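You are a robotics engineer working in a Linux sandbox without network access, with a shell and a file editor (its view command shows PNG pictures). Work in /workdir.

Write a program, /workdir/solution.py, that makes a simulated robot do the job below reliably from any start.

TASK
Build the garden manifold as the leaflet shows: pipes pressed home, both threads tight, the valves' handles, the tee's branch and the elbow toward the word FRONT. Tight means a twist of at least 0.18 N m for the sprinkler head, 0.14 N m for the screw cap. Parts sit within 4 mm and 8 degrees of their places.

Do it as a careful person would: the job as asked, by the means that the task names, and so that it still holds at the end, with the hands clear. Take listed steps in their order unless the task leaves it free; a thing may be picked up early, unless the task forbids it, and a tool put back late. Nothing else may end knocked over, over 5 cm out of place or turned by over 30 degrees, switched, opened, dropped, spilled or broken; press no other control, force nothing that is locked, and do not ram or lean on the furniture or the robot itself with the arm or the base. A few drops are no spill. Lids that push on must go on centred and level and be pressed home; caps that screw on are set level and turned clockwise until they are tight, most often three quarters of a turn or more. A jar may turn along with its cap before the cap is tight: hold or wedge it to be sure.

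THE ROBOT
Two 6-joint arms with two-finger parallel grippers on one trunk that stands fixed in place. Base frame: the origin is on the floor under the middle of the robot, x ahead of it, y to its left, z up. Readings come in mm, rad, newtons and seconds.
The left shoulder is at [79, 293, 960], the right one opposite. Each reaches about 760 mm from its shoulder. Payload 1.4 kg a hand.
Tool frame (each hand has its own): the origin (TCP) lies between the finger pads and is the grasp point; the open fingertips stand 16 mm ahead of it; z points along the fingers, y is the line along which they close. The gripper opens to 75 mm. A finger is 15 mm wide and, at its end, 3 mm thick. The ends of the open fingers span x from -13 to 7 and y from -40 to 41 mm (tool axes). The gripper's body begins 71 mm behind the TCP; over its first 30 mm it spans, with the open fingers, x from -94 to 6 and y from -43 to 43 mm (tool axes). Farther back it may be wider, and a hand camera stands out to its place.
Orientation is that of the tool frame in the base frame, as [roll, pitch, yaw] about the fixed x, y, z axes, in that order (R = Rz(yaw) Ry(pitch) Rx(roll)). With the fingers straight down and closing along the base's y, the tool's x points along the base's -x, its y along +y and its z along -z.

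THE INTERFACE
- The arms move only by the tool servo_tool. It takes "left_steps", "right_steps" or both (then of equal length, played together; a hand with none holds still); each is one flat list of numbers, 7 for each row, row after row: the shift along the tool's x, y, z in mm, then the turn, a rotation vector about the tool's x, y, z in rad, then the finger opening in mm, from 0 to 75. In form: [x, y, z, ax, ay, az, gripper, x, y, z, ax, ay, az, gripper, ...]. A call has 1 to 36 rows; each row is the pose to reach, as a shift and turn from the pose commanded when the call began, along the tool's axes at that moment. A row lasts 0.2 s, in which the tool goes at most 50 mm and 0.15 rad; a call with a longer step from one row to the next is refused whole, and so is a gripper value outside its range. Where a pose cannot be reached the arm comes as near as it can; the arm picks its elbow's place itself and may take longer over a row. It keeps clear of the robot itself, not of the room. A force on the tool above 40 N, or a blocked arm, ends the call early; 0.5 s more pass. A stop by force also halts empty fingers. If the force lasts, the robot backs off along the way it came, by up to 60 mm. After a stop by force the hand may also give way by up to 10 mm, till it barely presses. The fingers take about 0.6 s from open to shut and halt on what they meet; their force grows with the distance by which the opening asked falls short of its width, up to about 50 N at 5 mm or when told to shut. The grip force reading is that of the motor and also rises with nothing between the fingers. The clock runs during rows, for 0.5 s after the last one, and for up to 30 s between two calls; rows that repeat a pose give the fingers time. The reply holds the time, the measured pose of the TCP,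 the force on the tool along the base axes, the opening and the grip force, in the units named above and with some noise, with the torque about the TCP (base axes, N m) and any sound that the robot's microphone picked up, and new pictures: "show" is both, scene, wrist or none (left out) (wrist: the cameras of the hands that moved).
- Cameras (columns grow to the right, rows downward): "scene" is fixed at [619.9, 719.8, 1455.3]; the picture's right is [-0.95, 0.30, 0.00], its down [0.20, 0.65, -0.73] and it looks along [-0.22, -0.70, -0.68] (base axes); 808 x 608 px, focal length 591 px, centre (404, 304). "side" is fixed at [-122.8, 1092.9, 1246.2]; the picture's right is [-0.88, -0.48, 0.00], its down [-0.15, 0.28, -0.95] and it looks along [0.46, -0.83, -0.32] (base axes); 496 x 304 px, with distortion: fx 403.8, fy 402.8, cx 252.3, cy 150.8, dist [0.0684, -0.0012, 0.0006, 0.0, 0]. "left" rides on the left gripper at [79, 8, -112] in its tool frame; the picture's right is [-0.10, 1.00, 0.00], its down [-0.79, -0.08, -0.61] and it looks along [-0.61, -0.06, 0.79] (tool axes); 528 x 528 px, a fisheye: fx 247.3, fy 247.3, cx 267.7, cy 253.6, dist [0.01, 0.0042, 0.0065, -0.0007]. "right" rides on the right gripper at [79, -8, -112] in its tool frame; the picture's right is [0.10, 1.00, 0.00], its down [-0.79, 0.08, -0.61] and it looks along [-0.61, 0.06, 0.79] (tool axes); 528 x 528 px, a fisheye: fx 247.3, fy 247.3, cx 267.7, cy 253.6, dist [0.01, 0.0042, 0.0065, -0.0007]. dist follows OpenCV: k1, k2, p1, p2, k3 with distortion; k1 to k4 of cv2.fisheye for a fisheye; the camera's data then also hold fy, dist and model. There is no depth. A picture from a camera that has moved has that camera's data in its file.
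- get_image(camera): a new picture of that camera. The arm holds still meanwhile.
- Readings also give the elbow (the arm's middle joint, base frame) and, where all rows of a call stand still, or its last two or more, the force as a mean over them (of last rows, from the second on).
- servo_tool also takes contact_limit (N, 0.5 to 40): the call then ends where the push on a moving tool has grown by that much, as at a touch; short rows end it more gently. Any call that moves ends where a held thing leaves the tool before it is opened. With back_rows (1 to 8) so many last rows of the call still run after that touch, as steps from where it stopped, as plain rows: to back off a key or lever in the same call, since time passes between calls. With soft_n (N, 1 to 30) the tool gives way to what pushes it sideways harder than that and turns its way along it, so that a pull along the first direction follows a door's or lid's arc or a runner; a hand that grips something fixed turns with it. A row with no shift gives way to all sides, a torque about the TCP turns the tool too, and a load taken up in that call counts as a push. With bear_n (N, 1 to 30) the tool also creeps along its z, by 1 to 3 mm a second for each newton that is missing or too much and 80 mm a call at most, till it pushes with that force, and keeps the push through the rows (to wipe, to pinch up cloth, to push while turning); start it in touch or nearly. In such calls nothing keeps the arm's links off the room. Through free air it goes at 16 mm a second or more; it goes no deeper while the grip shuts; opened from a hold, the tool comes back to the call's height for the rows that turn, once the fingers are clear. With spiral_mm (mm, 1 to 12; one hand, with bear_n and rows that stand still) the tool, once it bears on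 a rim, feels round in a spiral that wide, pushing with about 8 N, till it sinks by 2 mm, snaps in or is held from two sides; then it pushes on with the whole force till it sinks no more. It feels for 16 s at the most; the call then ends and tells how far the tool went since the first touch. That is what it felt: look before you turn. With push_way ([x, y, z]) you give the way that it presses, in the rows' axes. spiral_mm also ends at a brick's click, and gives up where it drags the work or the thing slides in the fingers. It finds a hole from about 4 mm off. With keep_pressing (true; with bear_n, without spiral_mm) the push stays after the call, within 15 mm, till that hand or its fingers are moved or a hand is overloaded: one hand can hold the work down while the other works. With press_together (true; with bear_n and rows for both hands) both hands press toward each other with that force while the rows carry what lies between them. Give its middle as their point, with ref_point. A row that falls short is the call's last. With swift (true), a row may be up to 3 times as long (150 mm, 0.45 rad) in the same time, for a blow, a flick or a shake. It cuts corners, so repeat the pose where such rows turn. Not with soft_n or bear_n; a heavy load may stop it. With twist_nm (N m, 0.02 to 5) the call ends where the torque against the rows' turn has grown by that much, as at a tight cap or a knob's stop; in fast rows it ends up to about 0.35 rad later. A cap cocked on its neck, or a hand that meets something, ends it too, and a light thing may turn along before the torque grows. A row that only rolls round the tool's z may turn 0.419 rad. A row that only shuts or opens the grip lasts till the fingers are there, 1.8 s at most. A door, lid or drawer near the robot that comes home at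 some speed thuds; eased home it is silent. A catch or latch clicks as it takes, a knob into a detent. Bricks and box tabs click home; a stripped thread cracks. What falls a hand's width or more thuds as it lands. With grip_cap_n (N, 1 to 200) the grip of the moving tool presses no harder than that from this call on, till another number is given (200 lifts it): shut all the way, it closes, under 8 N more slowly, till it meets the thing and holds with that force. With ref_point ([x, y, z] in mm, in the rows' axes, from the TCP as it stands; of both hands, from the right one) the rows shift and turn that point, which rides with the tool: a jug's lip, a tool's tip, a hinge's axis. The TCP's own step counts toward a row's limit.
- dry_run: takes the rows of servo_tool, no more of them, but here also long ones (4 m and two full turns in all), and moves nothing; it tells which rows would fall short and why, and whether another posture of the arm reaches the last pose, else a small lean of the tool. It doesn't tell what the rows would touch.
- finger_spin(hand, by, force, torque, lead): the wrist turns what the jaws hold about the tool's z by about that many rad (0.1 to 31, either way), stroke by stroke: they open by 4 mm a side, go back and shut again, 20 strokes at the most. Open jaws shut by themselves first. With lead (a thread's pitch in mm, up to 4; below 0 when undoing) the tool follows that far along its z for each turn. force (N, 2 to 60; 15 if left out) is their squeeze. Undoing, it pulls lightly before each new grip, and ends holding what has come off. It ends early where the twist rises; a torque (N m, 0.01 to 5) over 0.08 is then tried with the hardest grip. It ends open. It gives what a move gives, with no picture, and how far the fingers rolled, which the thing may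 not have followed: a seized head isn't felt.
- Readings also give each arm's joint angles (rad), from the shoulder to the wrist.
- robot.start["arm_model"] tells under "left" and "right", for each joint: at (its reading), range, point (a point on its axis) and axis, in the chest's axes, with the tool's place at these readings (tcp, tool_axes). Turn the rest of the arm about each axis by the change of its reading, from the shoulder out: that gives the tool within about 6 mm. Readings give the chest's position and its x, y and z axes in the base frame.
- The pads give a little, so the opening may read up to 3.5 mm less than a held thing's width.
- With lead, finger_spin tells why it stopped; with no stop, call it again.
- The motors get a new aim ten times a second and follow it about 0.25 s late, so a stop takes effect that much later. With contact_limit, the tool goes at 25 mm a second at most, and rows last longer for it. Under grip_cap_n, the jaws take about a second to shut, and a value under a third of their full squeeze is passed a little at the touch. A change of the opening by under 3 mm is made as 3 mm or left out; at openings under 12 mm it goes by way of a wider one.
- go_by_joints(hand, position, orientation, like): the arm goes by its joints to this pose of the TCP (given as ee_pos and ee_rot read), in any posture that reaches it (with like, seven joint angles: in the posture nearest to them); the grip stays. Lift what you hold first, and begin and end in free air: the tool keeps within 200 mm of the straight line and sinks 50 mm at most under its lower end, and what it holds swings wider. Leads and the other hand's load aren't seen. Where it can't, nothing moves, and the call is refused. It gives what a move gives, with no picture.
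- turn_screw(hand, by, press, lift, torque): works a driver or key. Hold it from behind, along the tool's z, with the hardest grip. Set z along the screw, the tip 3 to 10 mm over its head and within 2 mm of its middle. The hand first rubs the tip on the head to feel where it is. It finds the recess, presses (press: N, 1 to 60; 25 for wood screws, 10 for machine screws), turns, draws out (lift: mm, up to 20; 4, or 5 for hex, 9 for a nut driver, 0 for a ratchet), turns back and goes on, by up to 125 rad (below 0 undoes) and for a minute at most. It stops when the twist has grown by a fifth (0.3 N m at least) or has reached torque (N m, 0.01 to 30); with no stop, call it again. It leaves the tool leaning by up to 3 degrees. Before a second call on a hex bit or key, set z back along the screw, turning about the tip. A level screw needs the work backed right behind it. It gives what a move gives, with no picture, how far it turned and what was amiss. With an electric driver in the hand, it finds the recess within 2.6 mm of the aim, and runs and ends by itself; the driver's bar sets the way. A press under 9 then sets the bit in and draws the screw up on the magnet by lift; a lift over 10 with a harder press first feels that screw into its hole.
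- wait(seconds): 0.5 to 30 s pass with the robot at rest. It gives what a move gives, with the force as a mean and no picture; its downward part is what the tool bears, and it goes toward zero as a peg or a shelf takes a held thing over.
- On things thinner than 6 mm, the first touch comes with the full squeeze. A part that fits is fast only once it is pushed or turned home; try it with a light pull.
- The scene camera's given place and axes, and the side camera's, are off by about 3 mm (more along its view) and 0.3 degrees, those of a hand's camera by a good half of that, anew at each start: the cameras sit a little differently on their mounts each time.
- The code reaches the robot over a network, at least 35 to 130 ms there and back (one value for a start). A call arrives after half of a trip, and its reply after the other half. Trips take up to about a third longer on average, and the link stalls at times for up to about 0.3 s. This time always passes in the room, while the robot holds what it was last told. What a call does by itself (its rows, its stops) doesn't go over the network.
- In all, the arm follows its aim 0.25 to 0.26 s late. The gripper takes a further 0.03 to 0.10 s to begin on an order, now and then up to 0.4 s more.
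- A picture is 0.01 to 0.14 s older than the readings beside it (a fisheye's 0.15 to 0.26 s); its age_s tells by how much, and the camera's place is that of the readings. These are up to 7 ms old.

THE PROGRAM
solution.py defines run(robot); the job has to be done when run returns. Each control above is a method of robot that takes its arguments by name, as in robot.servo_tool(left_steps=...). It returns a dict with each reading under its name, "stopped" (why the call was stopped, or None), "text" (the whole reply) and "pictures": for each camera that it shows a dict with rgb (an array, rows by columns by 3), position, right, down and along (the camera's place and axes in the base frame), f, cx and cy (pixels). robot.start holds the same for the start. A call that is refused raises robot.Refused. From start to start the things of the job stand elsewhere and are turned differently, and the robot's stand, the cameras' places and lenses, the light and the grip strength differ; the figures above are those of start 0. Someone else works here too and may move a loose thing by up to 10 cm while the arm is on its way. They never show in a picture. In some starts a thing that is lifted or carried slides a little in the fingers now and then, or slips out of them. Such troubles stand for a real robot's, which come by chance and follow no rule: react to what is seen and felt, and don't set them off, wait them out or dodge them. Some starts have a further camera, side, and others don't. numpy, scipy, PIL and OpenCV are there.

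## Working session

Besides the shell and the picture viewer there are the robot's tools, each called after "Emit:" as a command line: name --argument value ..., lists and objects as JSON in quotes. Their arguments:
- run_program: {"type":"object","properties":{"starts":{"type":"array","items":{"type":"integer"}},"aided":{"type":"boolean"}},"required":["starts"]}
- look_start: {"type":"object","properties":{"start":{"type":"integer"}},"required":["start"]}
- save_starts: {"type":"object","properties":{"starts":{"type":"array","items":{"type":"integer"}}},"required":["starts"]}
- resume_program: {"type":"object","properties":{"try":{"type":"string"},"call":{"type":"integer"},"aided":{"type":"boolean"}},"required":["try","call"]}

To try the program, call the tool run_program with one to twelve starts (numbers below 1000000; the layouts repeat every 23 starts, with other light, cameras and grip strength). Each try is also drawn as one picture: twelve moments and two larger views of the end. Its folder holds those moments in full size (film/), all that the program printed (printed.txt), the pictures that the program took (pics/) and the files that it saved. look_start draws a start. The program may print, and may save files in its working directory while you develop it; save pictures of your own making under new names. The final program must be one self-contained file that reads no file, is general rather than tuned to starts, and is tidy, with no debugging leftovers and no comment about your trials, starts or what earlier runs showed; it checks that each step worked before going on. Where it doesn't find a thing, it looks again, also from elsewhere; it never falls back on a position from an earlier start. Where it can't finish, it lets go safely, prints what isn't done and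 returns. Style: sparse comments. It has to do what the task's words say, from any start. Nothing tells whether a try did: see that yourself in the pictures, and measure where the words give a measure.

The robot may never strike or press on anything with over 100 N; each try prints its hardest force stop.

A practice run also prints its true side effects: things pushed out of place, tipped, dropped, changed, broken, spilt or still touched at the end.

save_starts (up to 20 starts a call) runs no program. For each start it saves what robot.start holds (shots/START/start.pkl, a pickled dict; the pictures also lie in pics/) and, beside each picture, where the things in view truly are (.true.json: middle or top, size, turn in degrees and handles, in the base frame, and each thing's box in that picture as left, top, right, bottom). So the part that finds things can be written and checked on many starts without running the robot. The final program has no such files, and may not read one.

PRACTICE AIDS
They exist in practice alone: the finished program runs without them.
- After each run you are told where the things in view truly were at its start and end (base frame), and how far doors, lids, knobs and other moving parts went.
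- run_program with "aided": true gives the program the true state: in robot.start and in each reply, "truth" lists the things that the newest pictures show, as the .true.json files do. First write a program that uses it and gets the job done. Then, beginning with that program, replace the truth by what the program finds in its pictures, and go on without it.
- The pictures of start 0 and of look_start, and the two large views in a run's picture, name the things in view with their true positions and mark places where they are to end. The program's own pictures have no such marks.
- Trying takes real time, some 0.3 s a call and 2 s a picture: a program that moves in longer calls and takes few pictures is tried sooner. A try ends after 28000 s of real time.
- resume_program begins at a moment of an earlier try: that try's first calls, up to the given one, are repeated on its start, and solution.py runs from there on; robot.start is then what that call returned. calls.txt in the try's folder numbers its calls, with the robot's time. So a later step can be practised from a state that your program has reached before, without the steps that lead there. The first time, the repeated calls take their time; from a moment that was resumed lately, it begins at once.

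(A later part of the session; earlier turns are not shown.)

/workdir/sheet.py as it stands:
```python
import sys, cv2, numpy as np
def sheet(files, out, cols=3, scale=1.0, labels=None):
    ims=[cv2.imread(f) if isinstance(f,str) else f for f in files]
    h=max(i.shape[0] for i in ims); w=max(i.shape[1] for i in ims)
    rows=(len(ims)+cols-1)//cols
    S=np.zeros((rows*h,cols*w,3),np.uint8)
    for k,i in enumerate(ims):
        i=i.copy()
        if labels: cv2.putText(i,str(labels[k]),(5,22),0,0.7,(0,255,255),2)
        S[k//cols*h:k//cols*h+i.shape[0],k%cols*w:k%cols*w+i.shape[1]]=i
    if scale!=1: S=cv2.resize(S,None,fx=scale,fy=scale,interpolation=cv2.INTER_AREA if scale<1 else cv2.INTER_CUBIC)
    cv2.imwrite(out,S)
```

View /workdir/v/a.png

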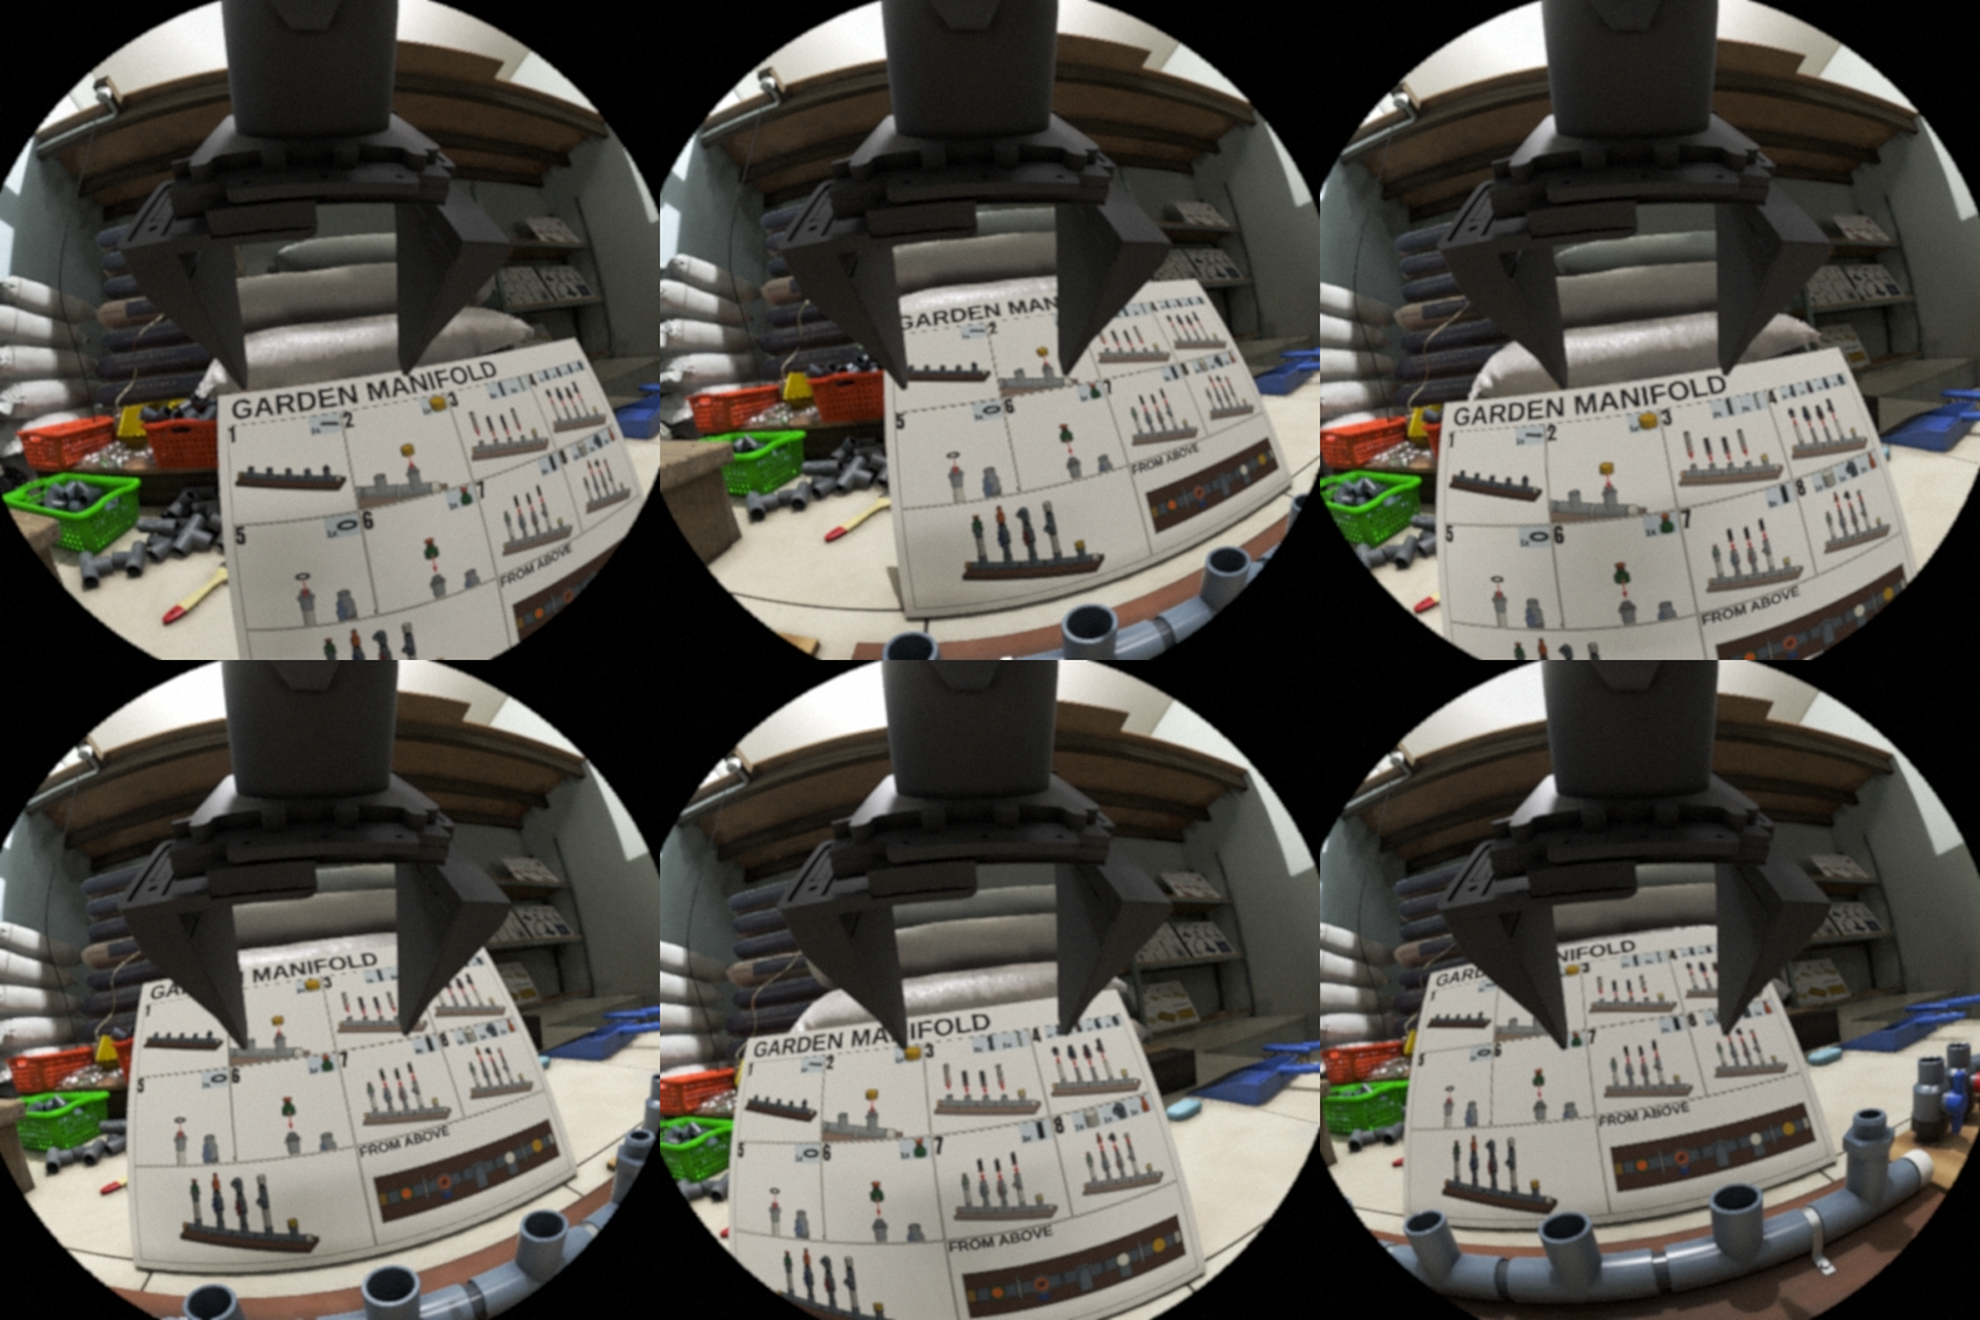

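```bash
cd /workdir; cat > cam.py <<'E'
import numpy as np, json, cv2, pickle
def load(path):
    c=json.load(open(path.replace('.png','.json')))
    c={k:(np.array(v,float) if isinstance(v,list) else v) for k,v in c.items()}
    c['rgb']=cv2.imread(path)[:,:,::-1].copy()
    return c
def ray(c,uv):
    uv=np.atleast_2d(np.array(uv,float))
    K=np.array([[c['f'],0,c['cx']],[0,c.get('fy',c['f']),c['cy']],[0,0,1.]])
    if c.get('model')=='fisheye':
        n=cv2.fisheye.undistortPoints(uv[:,None],K,np.array(c['dist'],float))[:,0]
    else:
        n=cv2.undistortPoints(uv[:,None],K,np.array(c.get('dist',np.zeros(5)),float))[:,0]
    d=n[:,:1]*c['right']+n[:,1:]*c['down']+c['along']
    return d/np.linalg.norm(d,axis=1,keepdims=True)
def onz(c,uv,z):
    d=ray(c,uv); return c['position']+d*((z-c['position'][2])/d[:,2])[:,None]
def proj(c,P):
    P=np.atleast_2d(P)-c['position']
    x,y,z=P@c['right'],P@c['down'],P@c['along']
    if c.get('model')=='fisheye':
        r=np.hypot(x,y)+1e-9; t=np.arctan2(r,z); k=c['dist']
        s=t*(1+k[0]*t**2+k[1]*t**4+k[2]*t**6+k[3]*t**8)/r
        a,b=x*s,y*s
    else:
        a,b=x/z,y/z
        if 'dist' in c:
            k=c['dist']; r2=a*a+b*b; s=1+k[0]*r2+k[1]*r2**2+k[4]*r2**3
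            a,b=a*s+2*k[2]*a*b+k[3]*(r2+2*a*a),b*s+k[2]*(r2+2*b*b)+2*k[3]*a*b
    return np.c_[a*c['f']+c['cx'],b*c.get('fy',c['f'])+c['cy']]
def tri(cs,uvs):
    A=np.zeros((3,3));b=np.zeros(3)
    for c,uv in zip(cs,uvs):
        d=ray(c,uv)[0]; M=np.eye(3)-np.outer(d,d); A+=M;b+=M@c['position']
    return np.linalg.solve(A,b)
E
python3 - <<'E'
from cam import *
c=load('shots/0/pics/000_scene.png'); s=load('shots/0/pics/000_side.png')
print(onz(c,[(276,476)],720))
print(tri([c,s],[(96,387),(119,107)]), tri([c,s],[(114,181),(216,92)]))
for i in range(40):
    o=[]
    for n in ('left','right','scene'):
        im=cv2.imread(f'shots/{i}/pics/000_{n}.png',0).astype(np.float32)
        a=cv2.GaussianBlur(im,(0,0),0.7);b=cv2.GaussianBlur(im,(0,0),2.0)
        ga=np.hypot(cv2.Sobel(a,5,1,0),cv2.Sobel(a,5,0,1));gb=np.hypot(cv2.Sobel(b,5,1,0),cv2.Sobel(b,5,0,1))
        cc=load(f'shots/{i}/pics/000_{n}.png')
        o.append(f"{n} {np.percentile(ga,99.5)/np.percentile(gb,99.5):.2f} {im.shape} f{cc['f']}")
    print(i,o)
E
```

```text
[[659.33718205 247.77270595 720.        ]]
[804.66077988 246.9444592  978.80146693] [ 823.57447105 -287.06455606  929.21317095]
0 ['left 1.56 (528, 528) f247.3', 'right 1.88 (528, 528) f247.3', 'scene 1.96 (608, 808) f591.0']
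1 ['left 1.92 (528, 528) f247.3', 'right 2.00 (528, 528) f247.3', 'scene 2.05 (608, 808) f578.1']
2 ['left 1.99 (528, 528) f247.3', 'right 1.60 (528, 528) f247.3', 'scene 2.11 (608, 808) f811.4']
3 ['left 1.96 (528, 528) f247.3', 'right 1.74 (528, 528) f247.3', 'scene 1.89 (608, 808) f649.5']
4 ['left 1.62 (528, 528) f247.3', 'right 2.01 (528, 528) f247.3', 'scene 2.07 (608, 808) f629.0']
5 ['left 1.63 (528, 528) f247.3', 'right 1.97 (528, 528) f247.3', 'scene 2.08 (608, 808) f597.1']
6 ['left 1.68 (528, 528) f247.3', 'right 2.04 (528, 528) f247.3', 'scene 2.08 (608, 808) f832.9']
7 ['left 2.04 (528, 528) f247.3', 'right 1.77 (528, 528) f247.3', 'scene 2.21 (608, 808) f590.6']
8 ['left 1.91 (528, 528) f247.3', 'right 1.80 (528, 528) f247.3', 'scene 2.33 (608, 808) f671.0']
9 ['left 1.78 (528, 528) f247.3', 'right 1.86 (528, 528) f247.3', 'scene 2.19 (608, 808) f835.2']
10 ['left 1.71 (528, 528) f247.3', 'right 1.93 (528, 528) f247.3', 'scene 2.02 (608, 808) f684.0']
11 ['left 1.77 (528, 528) f247.3', 'right 1.83 (528, 528) f247.3', 'scene 2.12 (608, 808) f835.2']
12 ['left 1.84 (528, 528) f247.3', 'right 1.85 (528, 528) f247.3', 'scene 1.98 (608, 808) f714.8']
13 ['left 1.77 (528, 528) f247.3', 'right 1.79 (528, 528) f247.3', 'scene 2.28 (608, 808) f639.6']
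14 ['left 1.59 (528, 528) f247.3', 'right 1.93 (528, 528) f247.3', 'scene 2.06 (608, 808) f617.6']
15 ['left 1.87 (528, 528) f247.3', 'right 1.73 (528, 528) f247.3', 'scene 2.19 (608, 808) f624.6']
16 ['left 1.93 (528, 528) f247.3', 'right 1.77 (528, 528) f247.3', 'scene 2.24 (608, 808) f679.0']
17 ['left 1.84 (528, 528) f247.3', 'right 1.66 (528, 528) f247.3', 'scene 2.15 (608, 808) f656.3']
18 ['left 1.79 (528, 528) f247.3', 'right 1.80 (528, 528) f247.3', 'scene 2.12 (608, 808) f835.2']
19 ['left 1.92 (528, 528) f247.3', 'right 1.87 (528, 528) f247.3', 'scene 2.01 (608, 808) f659.9']
20 ['left 1.85 (528, 528) f247.3', 'right 1.83 (528, 528) f247.3', 'scene 2.17 (608, 808) f631.7']
21 ['left 1.79 (528, 528) f247.3', 'right 2.02 (528, 528) f247.3', 'scene 2.06 (608, 808) f835.2']
22 ['left 1.97 (528, 528) f247.3', 'right 1.67 (528, 528) f247.3', 'scene 1.96 (608, 808) f549.9']
23 ['left 1.99 (528, 528) f247.3', 'right 1.60 (528, 528) f247.3', 'scene 2.20 (608, 808) f605.6']
24 ['left 1.84 (528, 528) f247.3', 'right 1.63 (528, 528) f247.3', 'scene 2.31 (608, 808) f634.2']
25 ['left 1.80 (528, 528) f247.3', 'right 1.83 (528, 528) f247.3', 'scene 2.10 (608, 808) f660.9']
26 ['left 1.64 (528, 528) f247.3', 'right 1.94 (528, 528) f247.3', 'scene 2.39 (608, 808) f709.0']
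27 ['left 1.65 (528, 528) f247.3', 'right 1.66 (528, 528) f247.3', 'scene 2.12 (608, 808) f729.3']
28 ['left 1.94 (528, 528) f247.3', 'right 2.01 (528, 528) f247.3', 'scene 2.11 (608, 808) f632.9']
29 ['left 1.94 (528, 528) f247.3', 'right 1.74 (528, 528) f247.3', 'scene 2.05 (608, 808) f592.0']
30 ['left 1.88 (528, 528) f247.3', 'right 1.95 (528, 528) f247.3', 'scene 2.22 (608, 808) f641.8']
31 ['left 1.80 (528, 528) f247.3', 'right 1.96 (528, 528) f247.3', 'scene 2.37 (608, 808) f553.2']
32 ['left 1.84 (528, 528) f247.3', 'right 1.77 (528, 528) f247.3', 'scene 2.02 (608, 808) f835.2']
33 ['left 1.64 (528, 528) f247.3', 'right 1.89 (528, 528) f247.3', 'scene 2.31 (608, 808) f597.7']
34 ['left 1.83 (528, 528) f247.3', 'right 1.94 (528, 528) f247.3', 'scene 2.00 (608, 808) f663.0']
35 ['left 1.78 (528, 528) f247.3', 'right 1.80 (528, 528) f247.3', 'scene 2.20 (608, 808) f835.2']
36 ['left 1.84 (528, 528) f247.3', 'right 2.03 (528, 528) f247.3', 'scene 2.02 (608, 808) f571.0']
37 ['left 1.74 (528, 528) f247.3', 'right 1.67 (528, 528) f247.3', 'scene 2.26 (608, 808) f710.2']
38 ['left 1.82 (528, 528) f247.3', 'right 1.92 (528, 528) f247.3', 'scene 2.16 (608, 808) f676.5']
39 ['left 1.96 (528, 528) f247.3', 'right 1.98 (528, 528) f247.3', 'scene 2.05 (608, 808) f588.6']
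```

```bash
cd /workdir; cat > solution.py <<'E'
import numpy as np, pickle, json
from scipy.spatial.transform import Rotation as Rot
def pose(r,h):
    return np.array(r[h+'_ee_pos']), Rot.from_euler('xyz',r[h+'_ee_rot']).as_matrix()
def run(robot):
    r=robot.start
    w=[t for t in r['truth'] if t['name']=='rubber washer'][0]['centre']
    ox,oy=w[0]-427,w[1]+256
    C={h:pose(r,h) for h in ('left','right')}
    def go(h,p2,R2,g=75,show='none'):
        p,R=C[h]
        d=R.T@(np.array(p2)-p); w=Rot.from_matrix(R.T@R2).as_rotvec()
        n=int(max(np.linalg.norm(d)/40,np.linalg.norm(w)/0.12))+1
        rows=[]
        for i in range(1,n+3):
            k=min(i/n,1); rows+= list(d*k)+list(w*k)+[g]
        r=robot.servo_tool(**{h+'_steps':[float(x) for x in rows]},show=show)
        C[h]=np.array(p2,float),R2
        print('cmd',p2,r[h+'_ee_pos'],r['stopped'])
        return r
    D=np.diag([-1.,1,-1])
    def pit(a): return Rot.from_euler('y',-a,degrees=True).as_matrix()@D
    n=np.array([-.866,0,.5]); up=np.array([.5,0,.866])
    for h,ys in (('left',(190,90)),('right',(-115,-15))):
        home=C[h]
        go(h,[420,ys[0]+oy,1020],pit(50))
        for y in ys:
            for s in (290,200,130):
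                go(h,np.array([659+ox,y+oy,720])+up*s+n*45,pit(60))
                robot.get_image(camera=h)
        go(h,[420,ys[0]+oy,1020],pit(50))
        go(h,*home)
E
```

```text
(no output)
```

Emit:
run_program --starts '[28,30]' --aided true

```text
start 28: the program ran to its end; ended at 36 s after 30 calls; force stops 0; side effects: none; picture: runs/004_start28/film.png
truly, at the start (base frame, mm): manifold header middle [410.0, -53.0, 767.0], turned 110.0 degrees; threaded adaptor middle [419.0, -328.0, 752.0], turned -90.0 degrees; rubber washer middle [327.0, -356.0, 738.0], turned -90.0 degrees; blue-handled stop valve middle [521.0, -343.0, 768.0], turned -67.0 degrees; red-handled stop valve middle [502.0, -411.0, 768.0], turned -90.0 degrees; banded tee middle [498.0, -466.0, 768.0], turned -90.0 degrees; hose tail middle [419.0, -383.0, 756.0], turned -90.0 degrees; spout elbow middle [404.0, -438.0, 756.0], turned -90.0 degrees; stop end middle [360.0, -513.0, 744.0], turned -134.0 degrees; long pipe middle [529.0, 327.0, 786.0], turned -81.0 degrees; short pipe middle [466.0, 316.0, 769.0], turned -81.0 degrees; short pipe middle [458.0, 224.0, 740.0], turned 80.0 degrees; long pipe middle [507.0, 258.0, 786.0], turned -81.0 degrees; sprinkler head middle [327.0, -411.0, 751.0], turned -90.0 degrees; screw cap middle [437.0, -526.0, 737.0], turned -29.0 degrees; stub pipe middle [342.0, 296.0, 760.0], turned -81.0 degrees
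truly, at the end (base frame, mm): manifold header middle [410.0, -53.0, 767.0], turned 110.0 degrees; threaded adaptor middle [419.0, -328.0, 752.0], turned -90.0 degrees; rubber washer middle [327.0, -356.0, 738.0], turned -90.0 degrees; blue-handled stop valve middle [521.0, -343.0, 768.0], turned -67.0 degrees; red-handled stop valve middle [502.0, -411.0, 768.0], turned -90.0 degrees; banded tee middle [498.0, -466.0, 768.0], turned -90.0 degrees; hose tail middle [419.0, -383.0, 756.0], turned -90.0 degrees; spout elbow middle [404.0, -438.0, 756.0], turned -90.0 degrees; stop end middle [360.0, -513.0, 744.0], turned -134.0 degrees; long pipe middle [529.0, 327.0, 786.0], turned -81.0 degrees; short pipe middle [466.0, 316.0, 769.0], turned -81.0 degrees; short pipe middle [458.0, 224.0, 740.0], turned 80.0 degrees; long pipe middle [507.0, 258.0, 786.0], turned -81.0 degrees; sprinkler head middle [327.0, -411.0, 751.0], turned -90.0 degrees; screw cap middle [437.0, -526.0, 737.0], turned -29.0 degrees; stub pipe middle [342.0, 296.0, 760.0], turned -81.0 degrees
cmd [420, 90.0, 1020] [420.9, 89.6, 1016.8] None
cmd [665.03  90.   993.64] [664.6, 91.6, 998.8] None
cmd [620.03  90.   915.7 ] [620.7, 90.5, 912.1] None
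cmd [585.03  90.   855.08] [588.1, 90.3, 859.2] None
cmd [665.03 -10.   993.64] [658.6, 1.5, 983.0] None
cmd [620.03 -10.   915.7 ] [612.0, 1.4, 903.2] None
cmd [585.03 -10.   855.08] [577.5, -0.9, 844.6] None
cmd [420, 90.0, 1020] [416.8, 100.0, 1008.4] None
cmd [316.1 102.5 949.6] [307.4, 111.5, 938.7] None
cmd [420, -215.0, 1020] [420.7, -213.6, 1019.1] None
cmd [ 665.03 -215.    993.64] [663.4, -214.1, 1000.4] None
cmd [ 620.03 -215.    915.7 ] [621.9, -217.8, 909.8] None
cmd [ 585.03 -215.    855.08] [586.0, -216.0, 857.4] None
cmd [ 665.03 -115.    993.64] [665.4, -116.1, 998.7] None
cmd [ 620.03 -115.    915.7 ] [619.9, -116.2, 907.7] None
cmd [ 585.03 -115.    855.08] [586.7, -116.4, 852.3] None
cmd [420, -215.0, 1020] [420.0, -214.4, 1012.3] None
cmd [ 341.8 -196.8  950. ] [339.3, -197.6, 951.1] None

start 30: the program ran to its end; ended at 36 s after 30 calls; force stops 0; side effects: none; picture: runs/004_start30/film.png
truly, at the start (base frame, mm): manifold header middle [441.0, 121.0, 767.0], turned -90.0 degrees; threaded adaptor middle [314.0, -100.0, 743.0], turned -88.0 degrees; rubber washer middle [327.0, -206.0, 738.0], turned -90.0 degrees; blue-handled stop valve middle [502.0, -206.0, 768.0], turned -90.0 degrees; red-handled stop valve middle [502.0, -261.0, 768.0], turned -90.0 degrees; banded tee middle [498.0, -316.0, 768.0], turned -90.0 degrees; hose tail middle [419.0, -233.0, 756.0], turned -90.0 degrees; spout elbow middle [404.0, -288.0, 756.0], turned -90.0 degrees; stop end middle [495.0, -386.0, 733.0], turned -176.0 degrees; long pipe middle [521.0, 471.0, 786.0], turned -91.0 degrees; short pipe middle [458.0, 473.0, 769.0], turned -91.0 degrees; short pipe middle [423.0, 410.0, 769.0], turned -91.0 degrees; long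 pipe middle [486.0, 408.0, 786.0], turned -91.0 degrees; sprinkler head middle [327.0, -261.0, 751.0], turned -90.0 degrees; screw cap middle [328.0, -332.0, 738.0], turned -45.0 degrees; stub pipe middle [336.0, 440.0, 740.0], turned -53.0 degrees
truly, at the end (base frame, mm): manifold header middle [441.0, 121.0, 767.0], turned -90.0 degrees; threaded adaptor middle [314.0, -100.0, 743.0], turned -88.0 degrees; rubber washer middle [327.0, -206.0, 738.0], turned -90.0 degrees; blue-handled stop valve middle [502.0, -206.0, 768.0], turned -90.0 degrees; red-handled stop valve middle [502.0, -261.0, 768.0], turned -90.0 degrees; banded tee middle [498.0, -316.0, 768.0], turned -90.0 degrees; hose tail middle [419.0, -233.0, 756.0], turned -90.0 degrees; spout elbow middle [404.0, -288.0, 756.0], turned -90.0 degrees; stop end middle [495.0, -386.0, 733.0], turned -176.0 degrees; long pipe middle [521.0, 471.0, 786.0], turned -91.0 degrees; short pipe middle [458.0, 473.0, 769.0], turned -91.0 degrees; short pipe middle [423.0, 410.0, 769.0], turned -91.0 degrees; long pipe middle [486.0, 408.0, 786.0], turned -91.0 degrees; sprinkler head middle [327.0, -261.0, 751.0], turned -90.0 degrees; screw cap middle [328.0, -332.0, 738.0], turned -45.0 degrees; stub pipe middle [336.0, 440.0, 740.0], turned -53.0 degrees
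cmd [420, 240.0, 1020] [419.3, 237.6, 1020.1] None
cmd [665.03 240.   993.64] [664.9, 237.6, 994.9] None
cmd [620.03 240.   915.7 ] [620.9, 239.7, 908.7] None
cmd [585.03 240.   855.08] [588.7, 241.6, 859.1] None
cmd [665.03 140.   993.64] [660.9, 139.4, 997.8] None
cmd [620.03 140.   915.7 ] [620.1, 141.4, 905.8] None
cmd [585.03 140.   855.08] [583.9, 139.7, 852.2] None
cmd [420, 240.0, 1020] [419.3, 236.6, 1014.4] None
cmd [349.7 183.3 949.3] [349.0, 185.8, 950.5] None
cmd [420, -65.0, 1020] [418.5, -61.1, 1018.0] None
cmd [665.03 -65.   993.64] [664.7, -64.9, 995.5] None
cmd [620.03 -65.   915.7 ] [623.9, -65.8, 905.0] None
cmd [585.03 -65.   855.08] [588.2, -65.5, 848.6] None
cmd [665.03  35.   993.64] [653.1, 17.9, 986.5] None
cmd [620.03  35.   915.7 ] [605.4, 16.6, 868.5] None
cmd [585.03  35.   855.08] [571.9, 15.4, 823.4] None
cmd [420, -65.0, 1020] [408.5, -81.8, 995.0] None
cmd [267.4 -66.9 986.2] [252.3, -88.8, 963.0] None
```

```bash
cd /workdir; cat > leaf.py <<'E'
from cam import *; from sheet import *
import glob,sys
def rect(c,ox,oy,sc=2.0):
    up=np.array([.5,0,.866])
    u,v=np.meshgrid(np.arange(-20,440,1/sc),np.arange(320,-20,-1/sc))
    P=np.array([659+ox,248+oy,720])+u[...,None]*np.array([0,-1,0])+v[...,None]*up
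    q=proj(c,P.reshape(-1,3)).reshape(u.shape+(2,)).astype(np.float32)
    return cv2.remap(c['rgb'][:,:,::-1],q[...,0],q[...,1],cv2.INTER_CUBIC)
if __name__=='__main__':
  for run,ox,oy in (('004_start28',-100,-100),('004_start30',-100,50)):
    fs=[f for f in sorted(glob.glob(f'runs/{run}/pics/*.png')) if '000_' not in f]
    print(fs)
    sheet([cv2.rotate(cv2.imread(f),cv2.ROTATE_180) for f in fs],f'v/{run}.png',4,0.9)
    for k,f in enumerate(fs): cv2.imwrite(f'v/{run}_{k}.png',rect(load(f),ox,oy,4))
E
python3 leaf.py
```

```text
['runs/004_start28/pics/003_left.png', 'runs/004_start28/pics/006_left.png', 'runs/004_start28/pics/008_left.png', 'runs/004_start28/pics/010_left.png', 'runs/004_start28/pics/012_left.png', 'runs/004_start28/pics/015_left.png', 'runs/004_start28/pics/021_right.png', 'runs/004_start28/pics/023_right.png', 'runs/004_start28/pics/026_right.png', 'runs/004_start28/pics/028_right.png', 'runs/004_start28/pics/030_right.png', 'runs/004_start28/pics/033_right.png']
['runs/004_start30/pics/003_left.png', 'runs/004_start30/pics/006_left.png', 'runs/004_start30/pics/008_left.png', 'runs/004_start30/pics/011_left.png', 'runs/004_start30/pics/013_left.png', 'runs/004_start30/pics/015_left.png', 'runs/004_start30/pics/022_right.png', 'runs/004_start30/pics/024_right.png', 'runs/004_start30/pics/027_right.png', 'runs/004_start30/pics/029_right.png', 'runs/004_start30/pics/031_right.png', 'runs/004_start30/pics/033_right.png']
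```

View /workdir/v/004_start28.png

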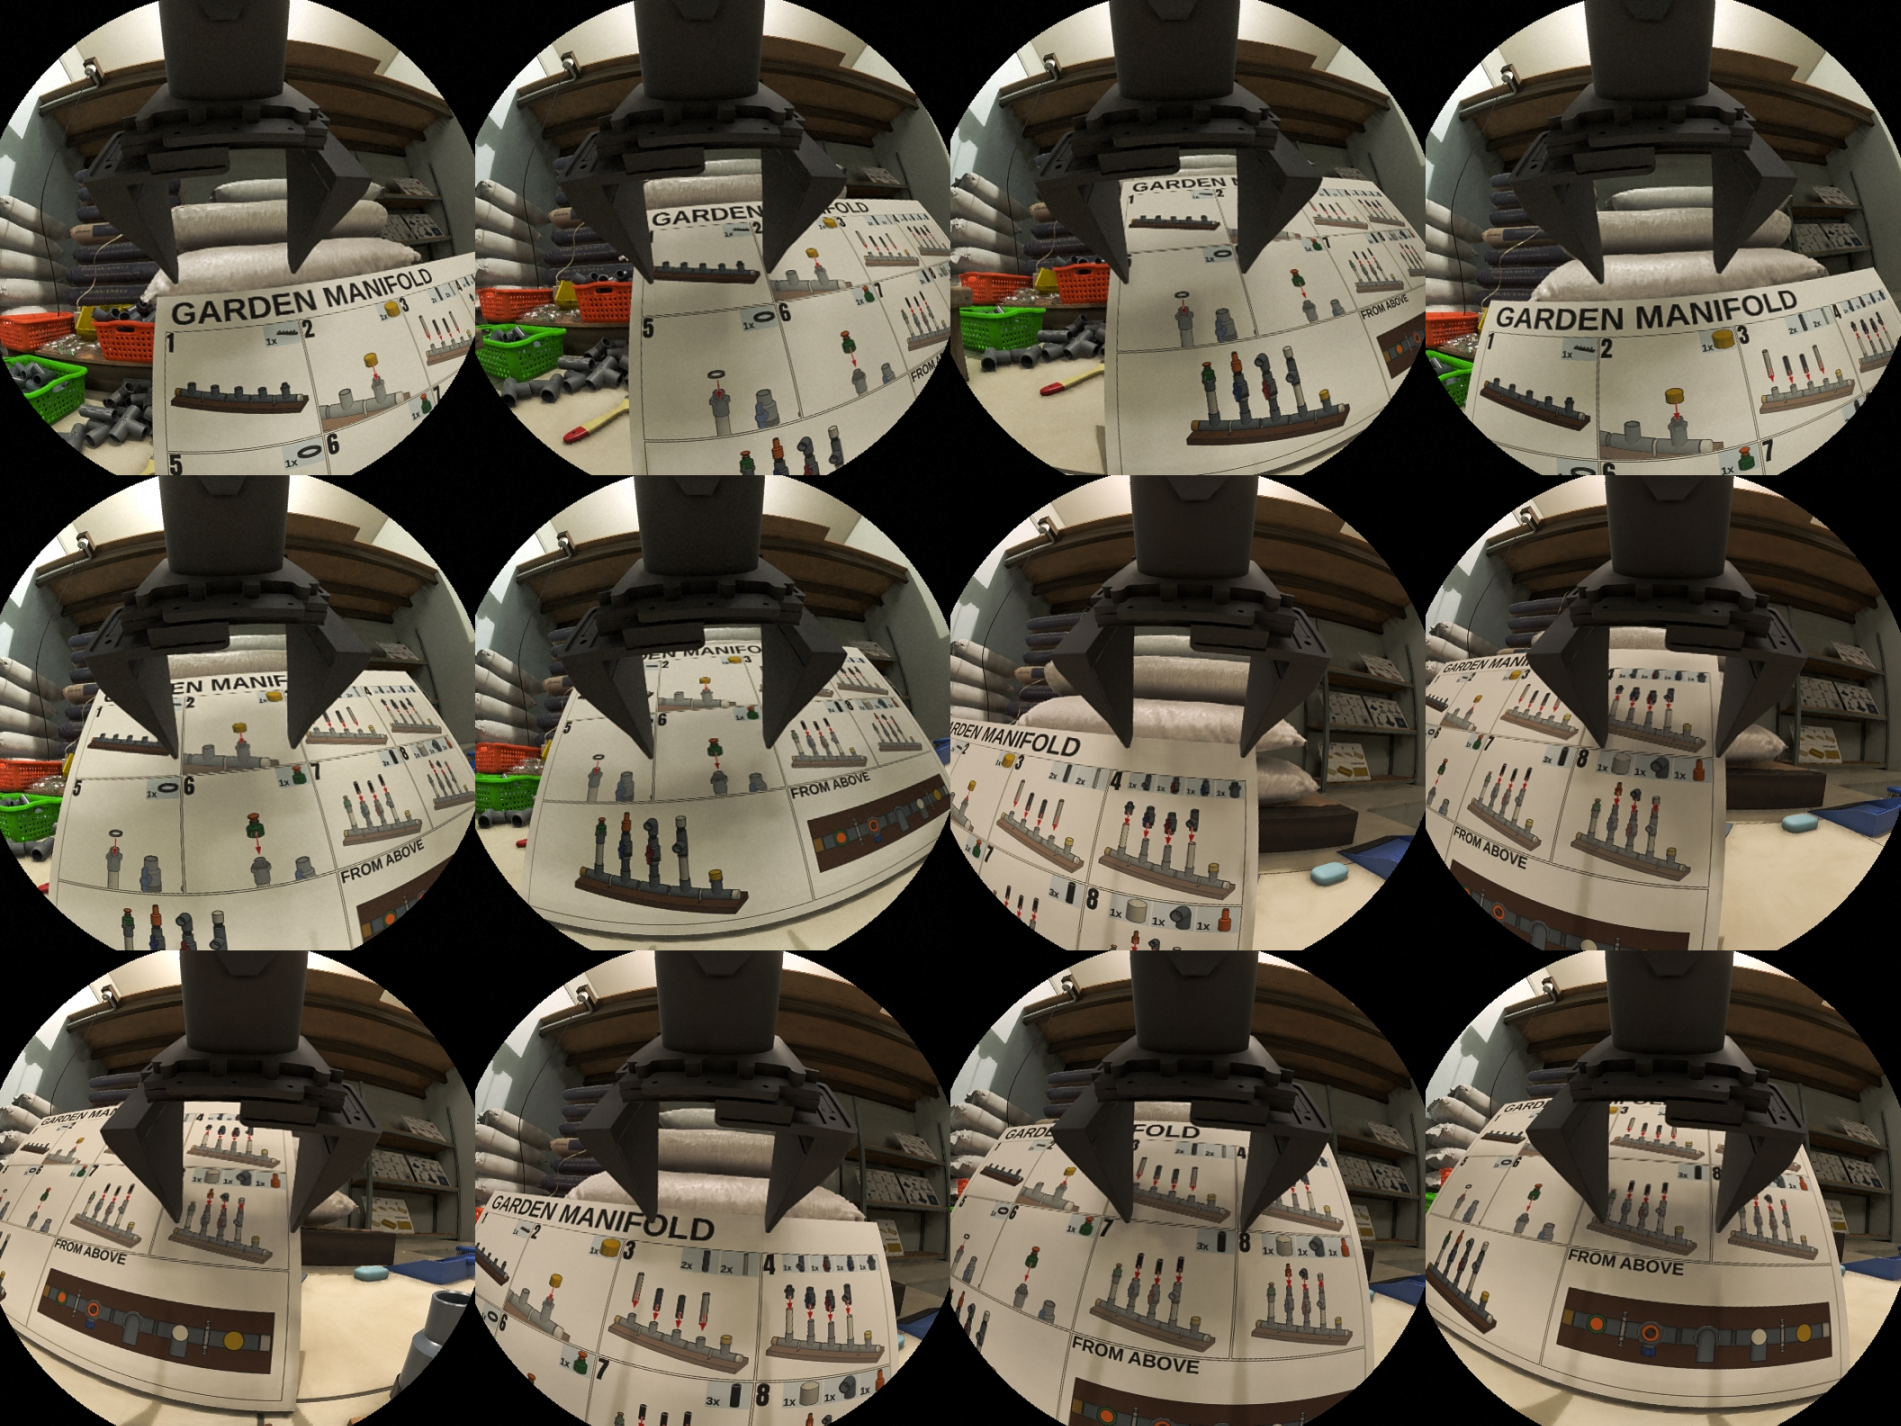

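```bash
cd /workdir; python3 - <<'E'
from sheet import *
def c(k,x0,y0,x1,y1,run='004_start28'):
    im=cv2.imread(f'v/{run}_{k}.png')[y0:y1,x0:x1]
    im=cv2.resize(im,(900,int(900*im.shape[0]/im.shape[1])),interpolation=cv2.INTER_CUBIC)
    return np.clip(im*1.4,0,255).astype(np.uint8)
def raw(f,x0,y0,x1,y1):
    im=cv2.rotate(cv2.imread(f),cv2.ROTATE_180)[y0:y1,x0:x1]
    im=cv2.resize(im,(950,int(950*im.shape[0]/im.shape[1])),interpolation=cv2.INTER_CUBIC)
    return np.clip(im*1.4,0,255).astype(np.uint8)
p='runs/004_start28/pics/'
sheet([raw(p+'015_left.png',95,355,325,495),raw(p+'021_right.png',150,310,350,480),raw(p+'023_right.png',140,290,340,460),raw(p+'028_right.png',130,310,340,480)],'v/a.png',2)
E
```

```text
(no output)
```

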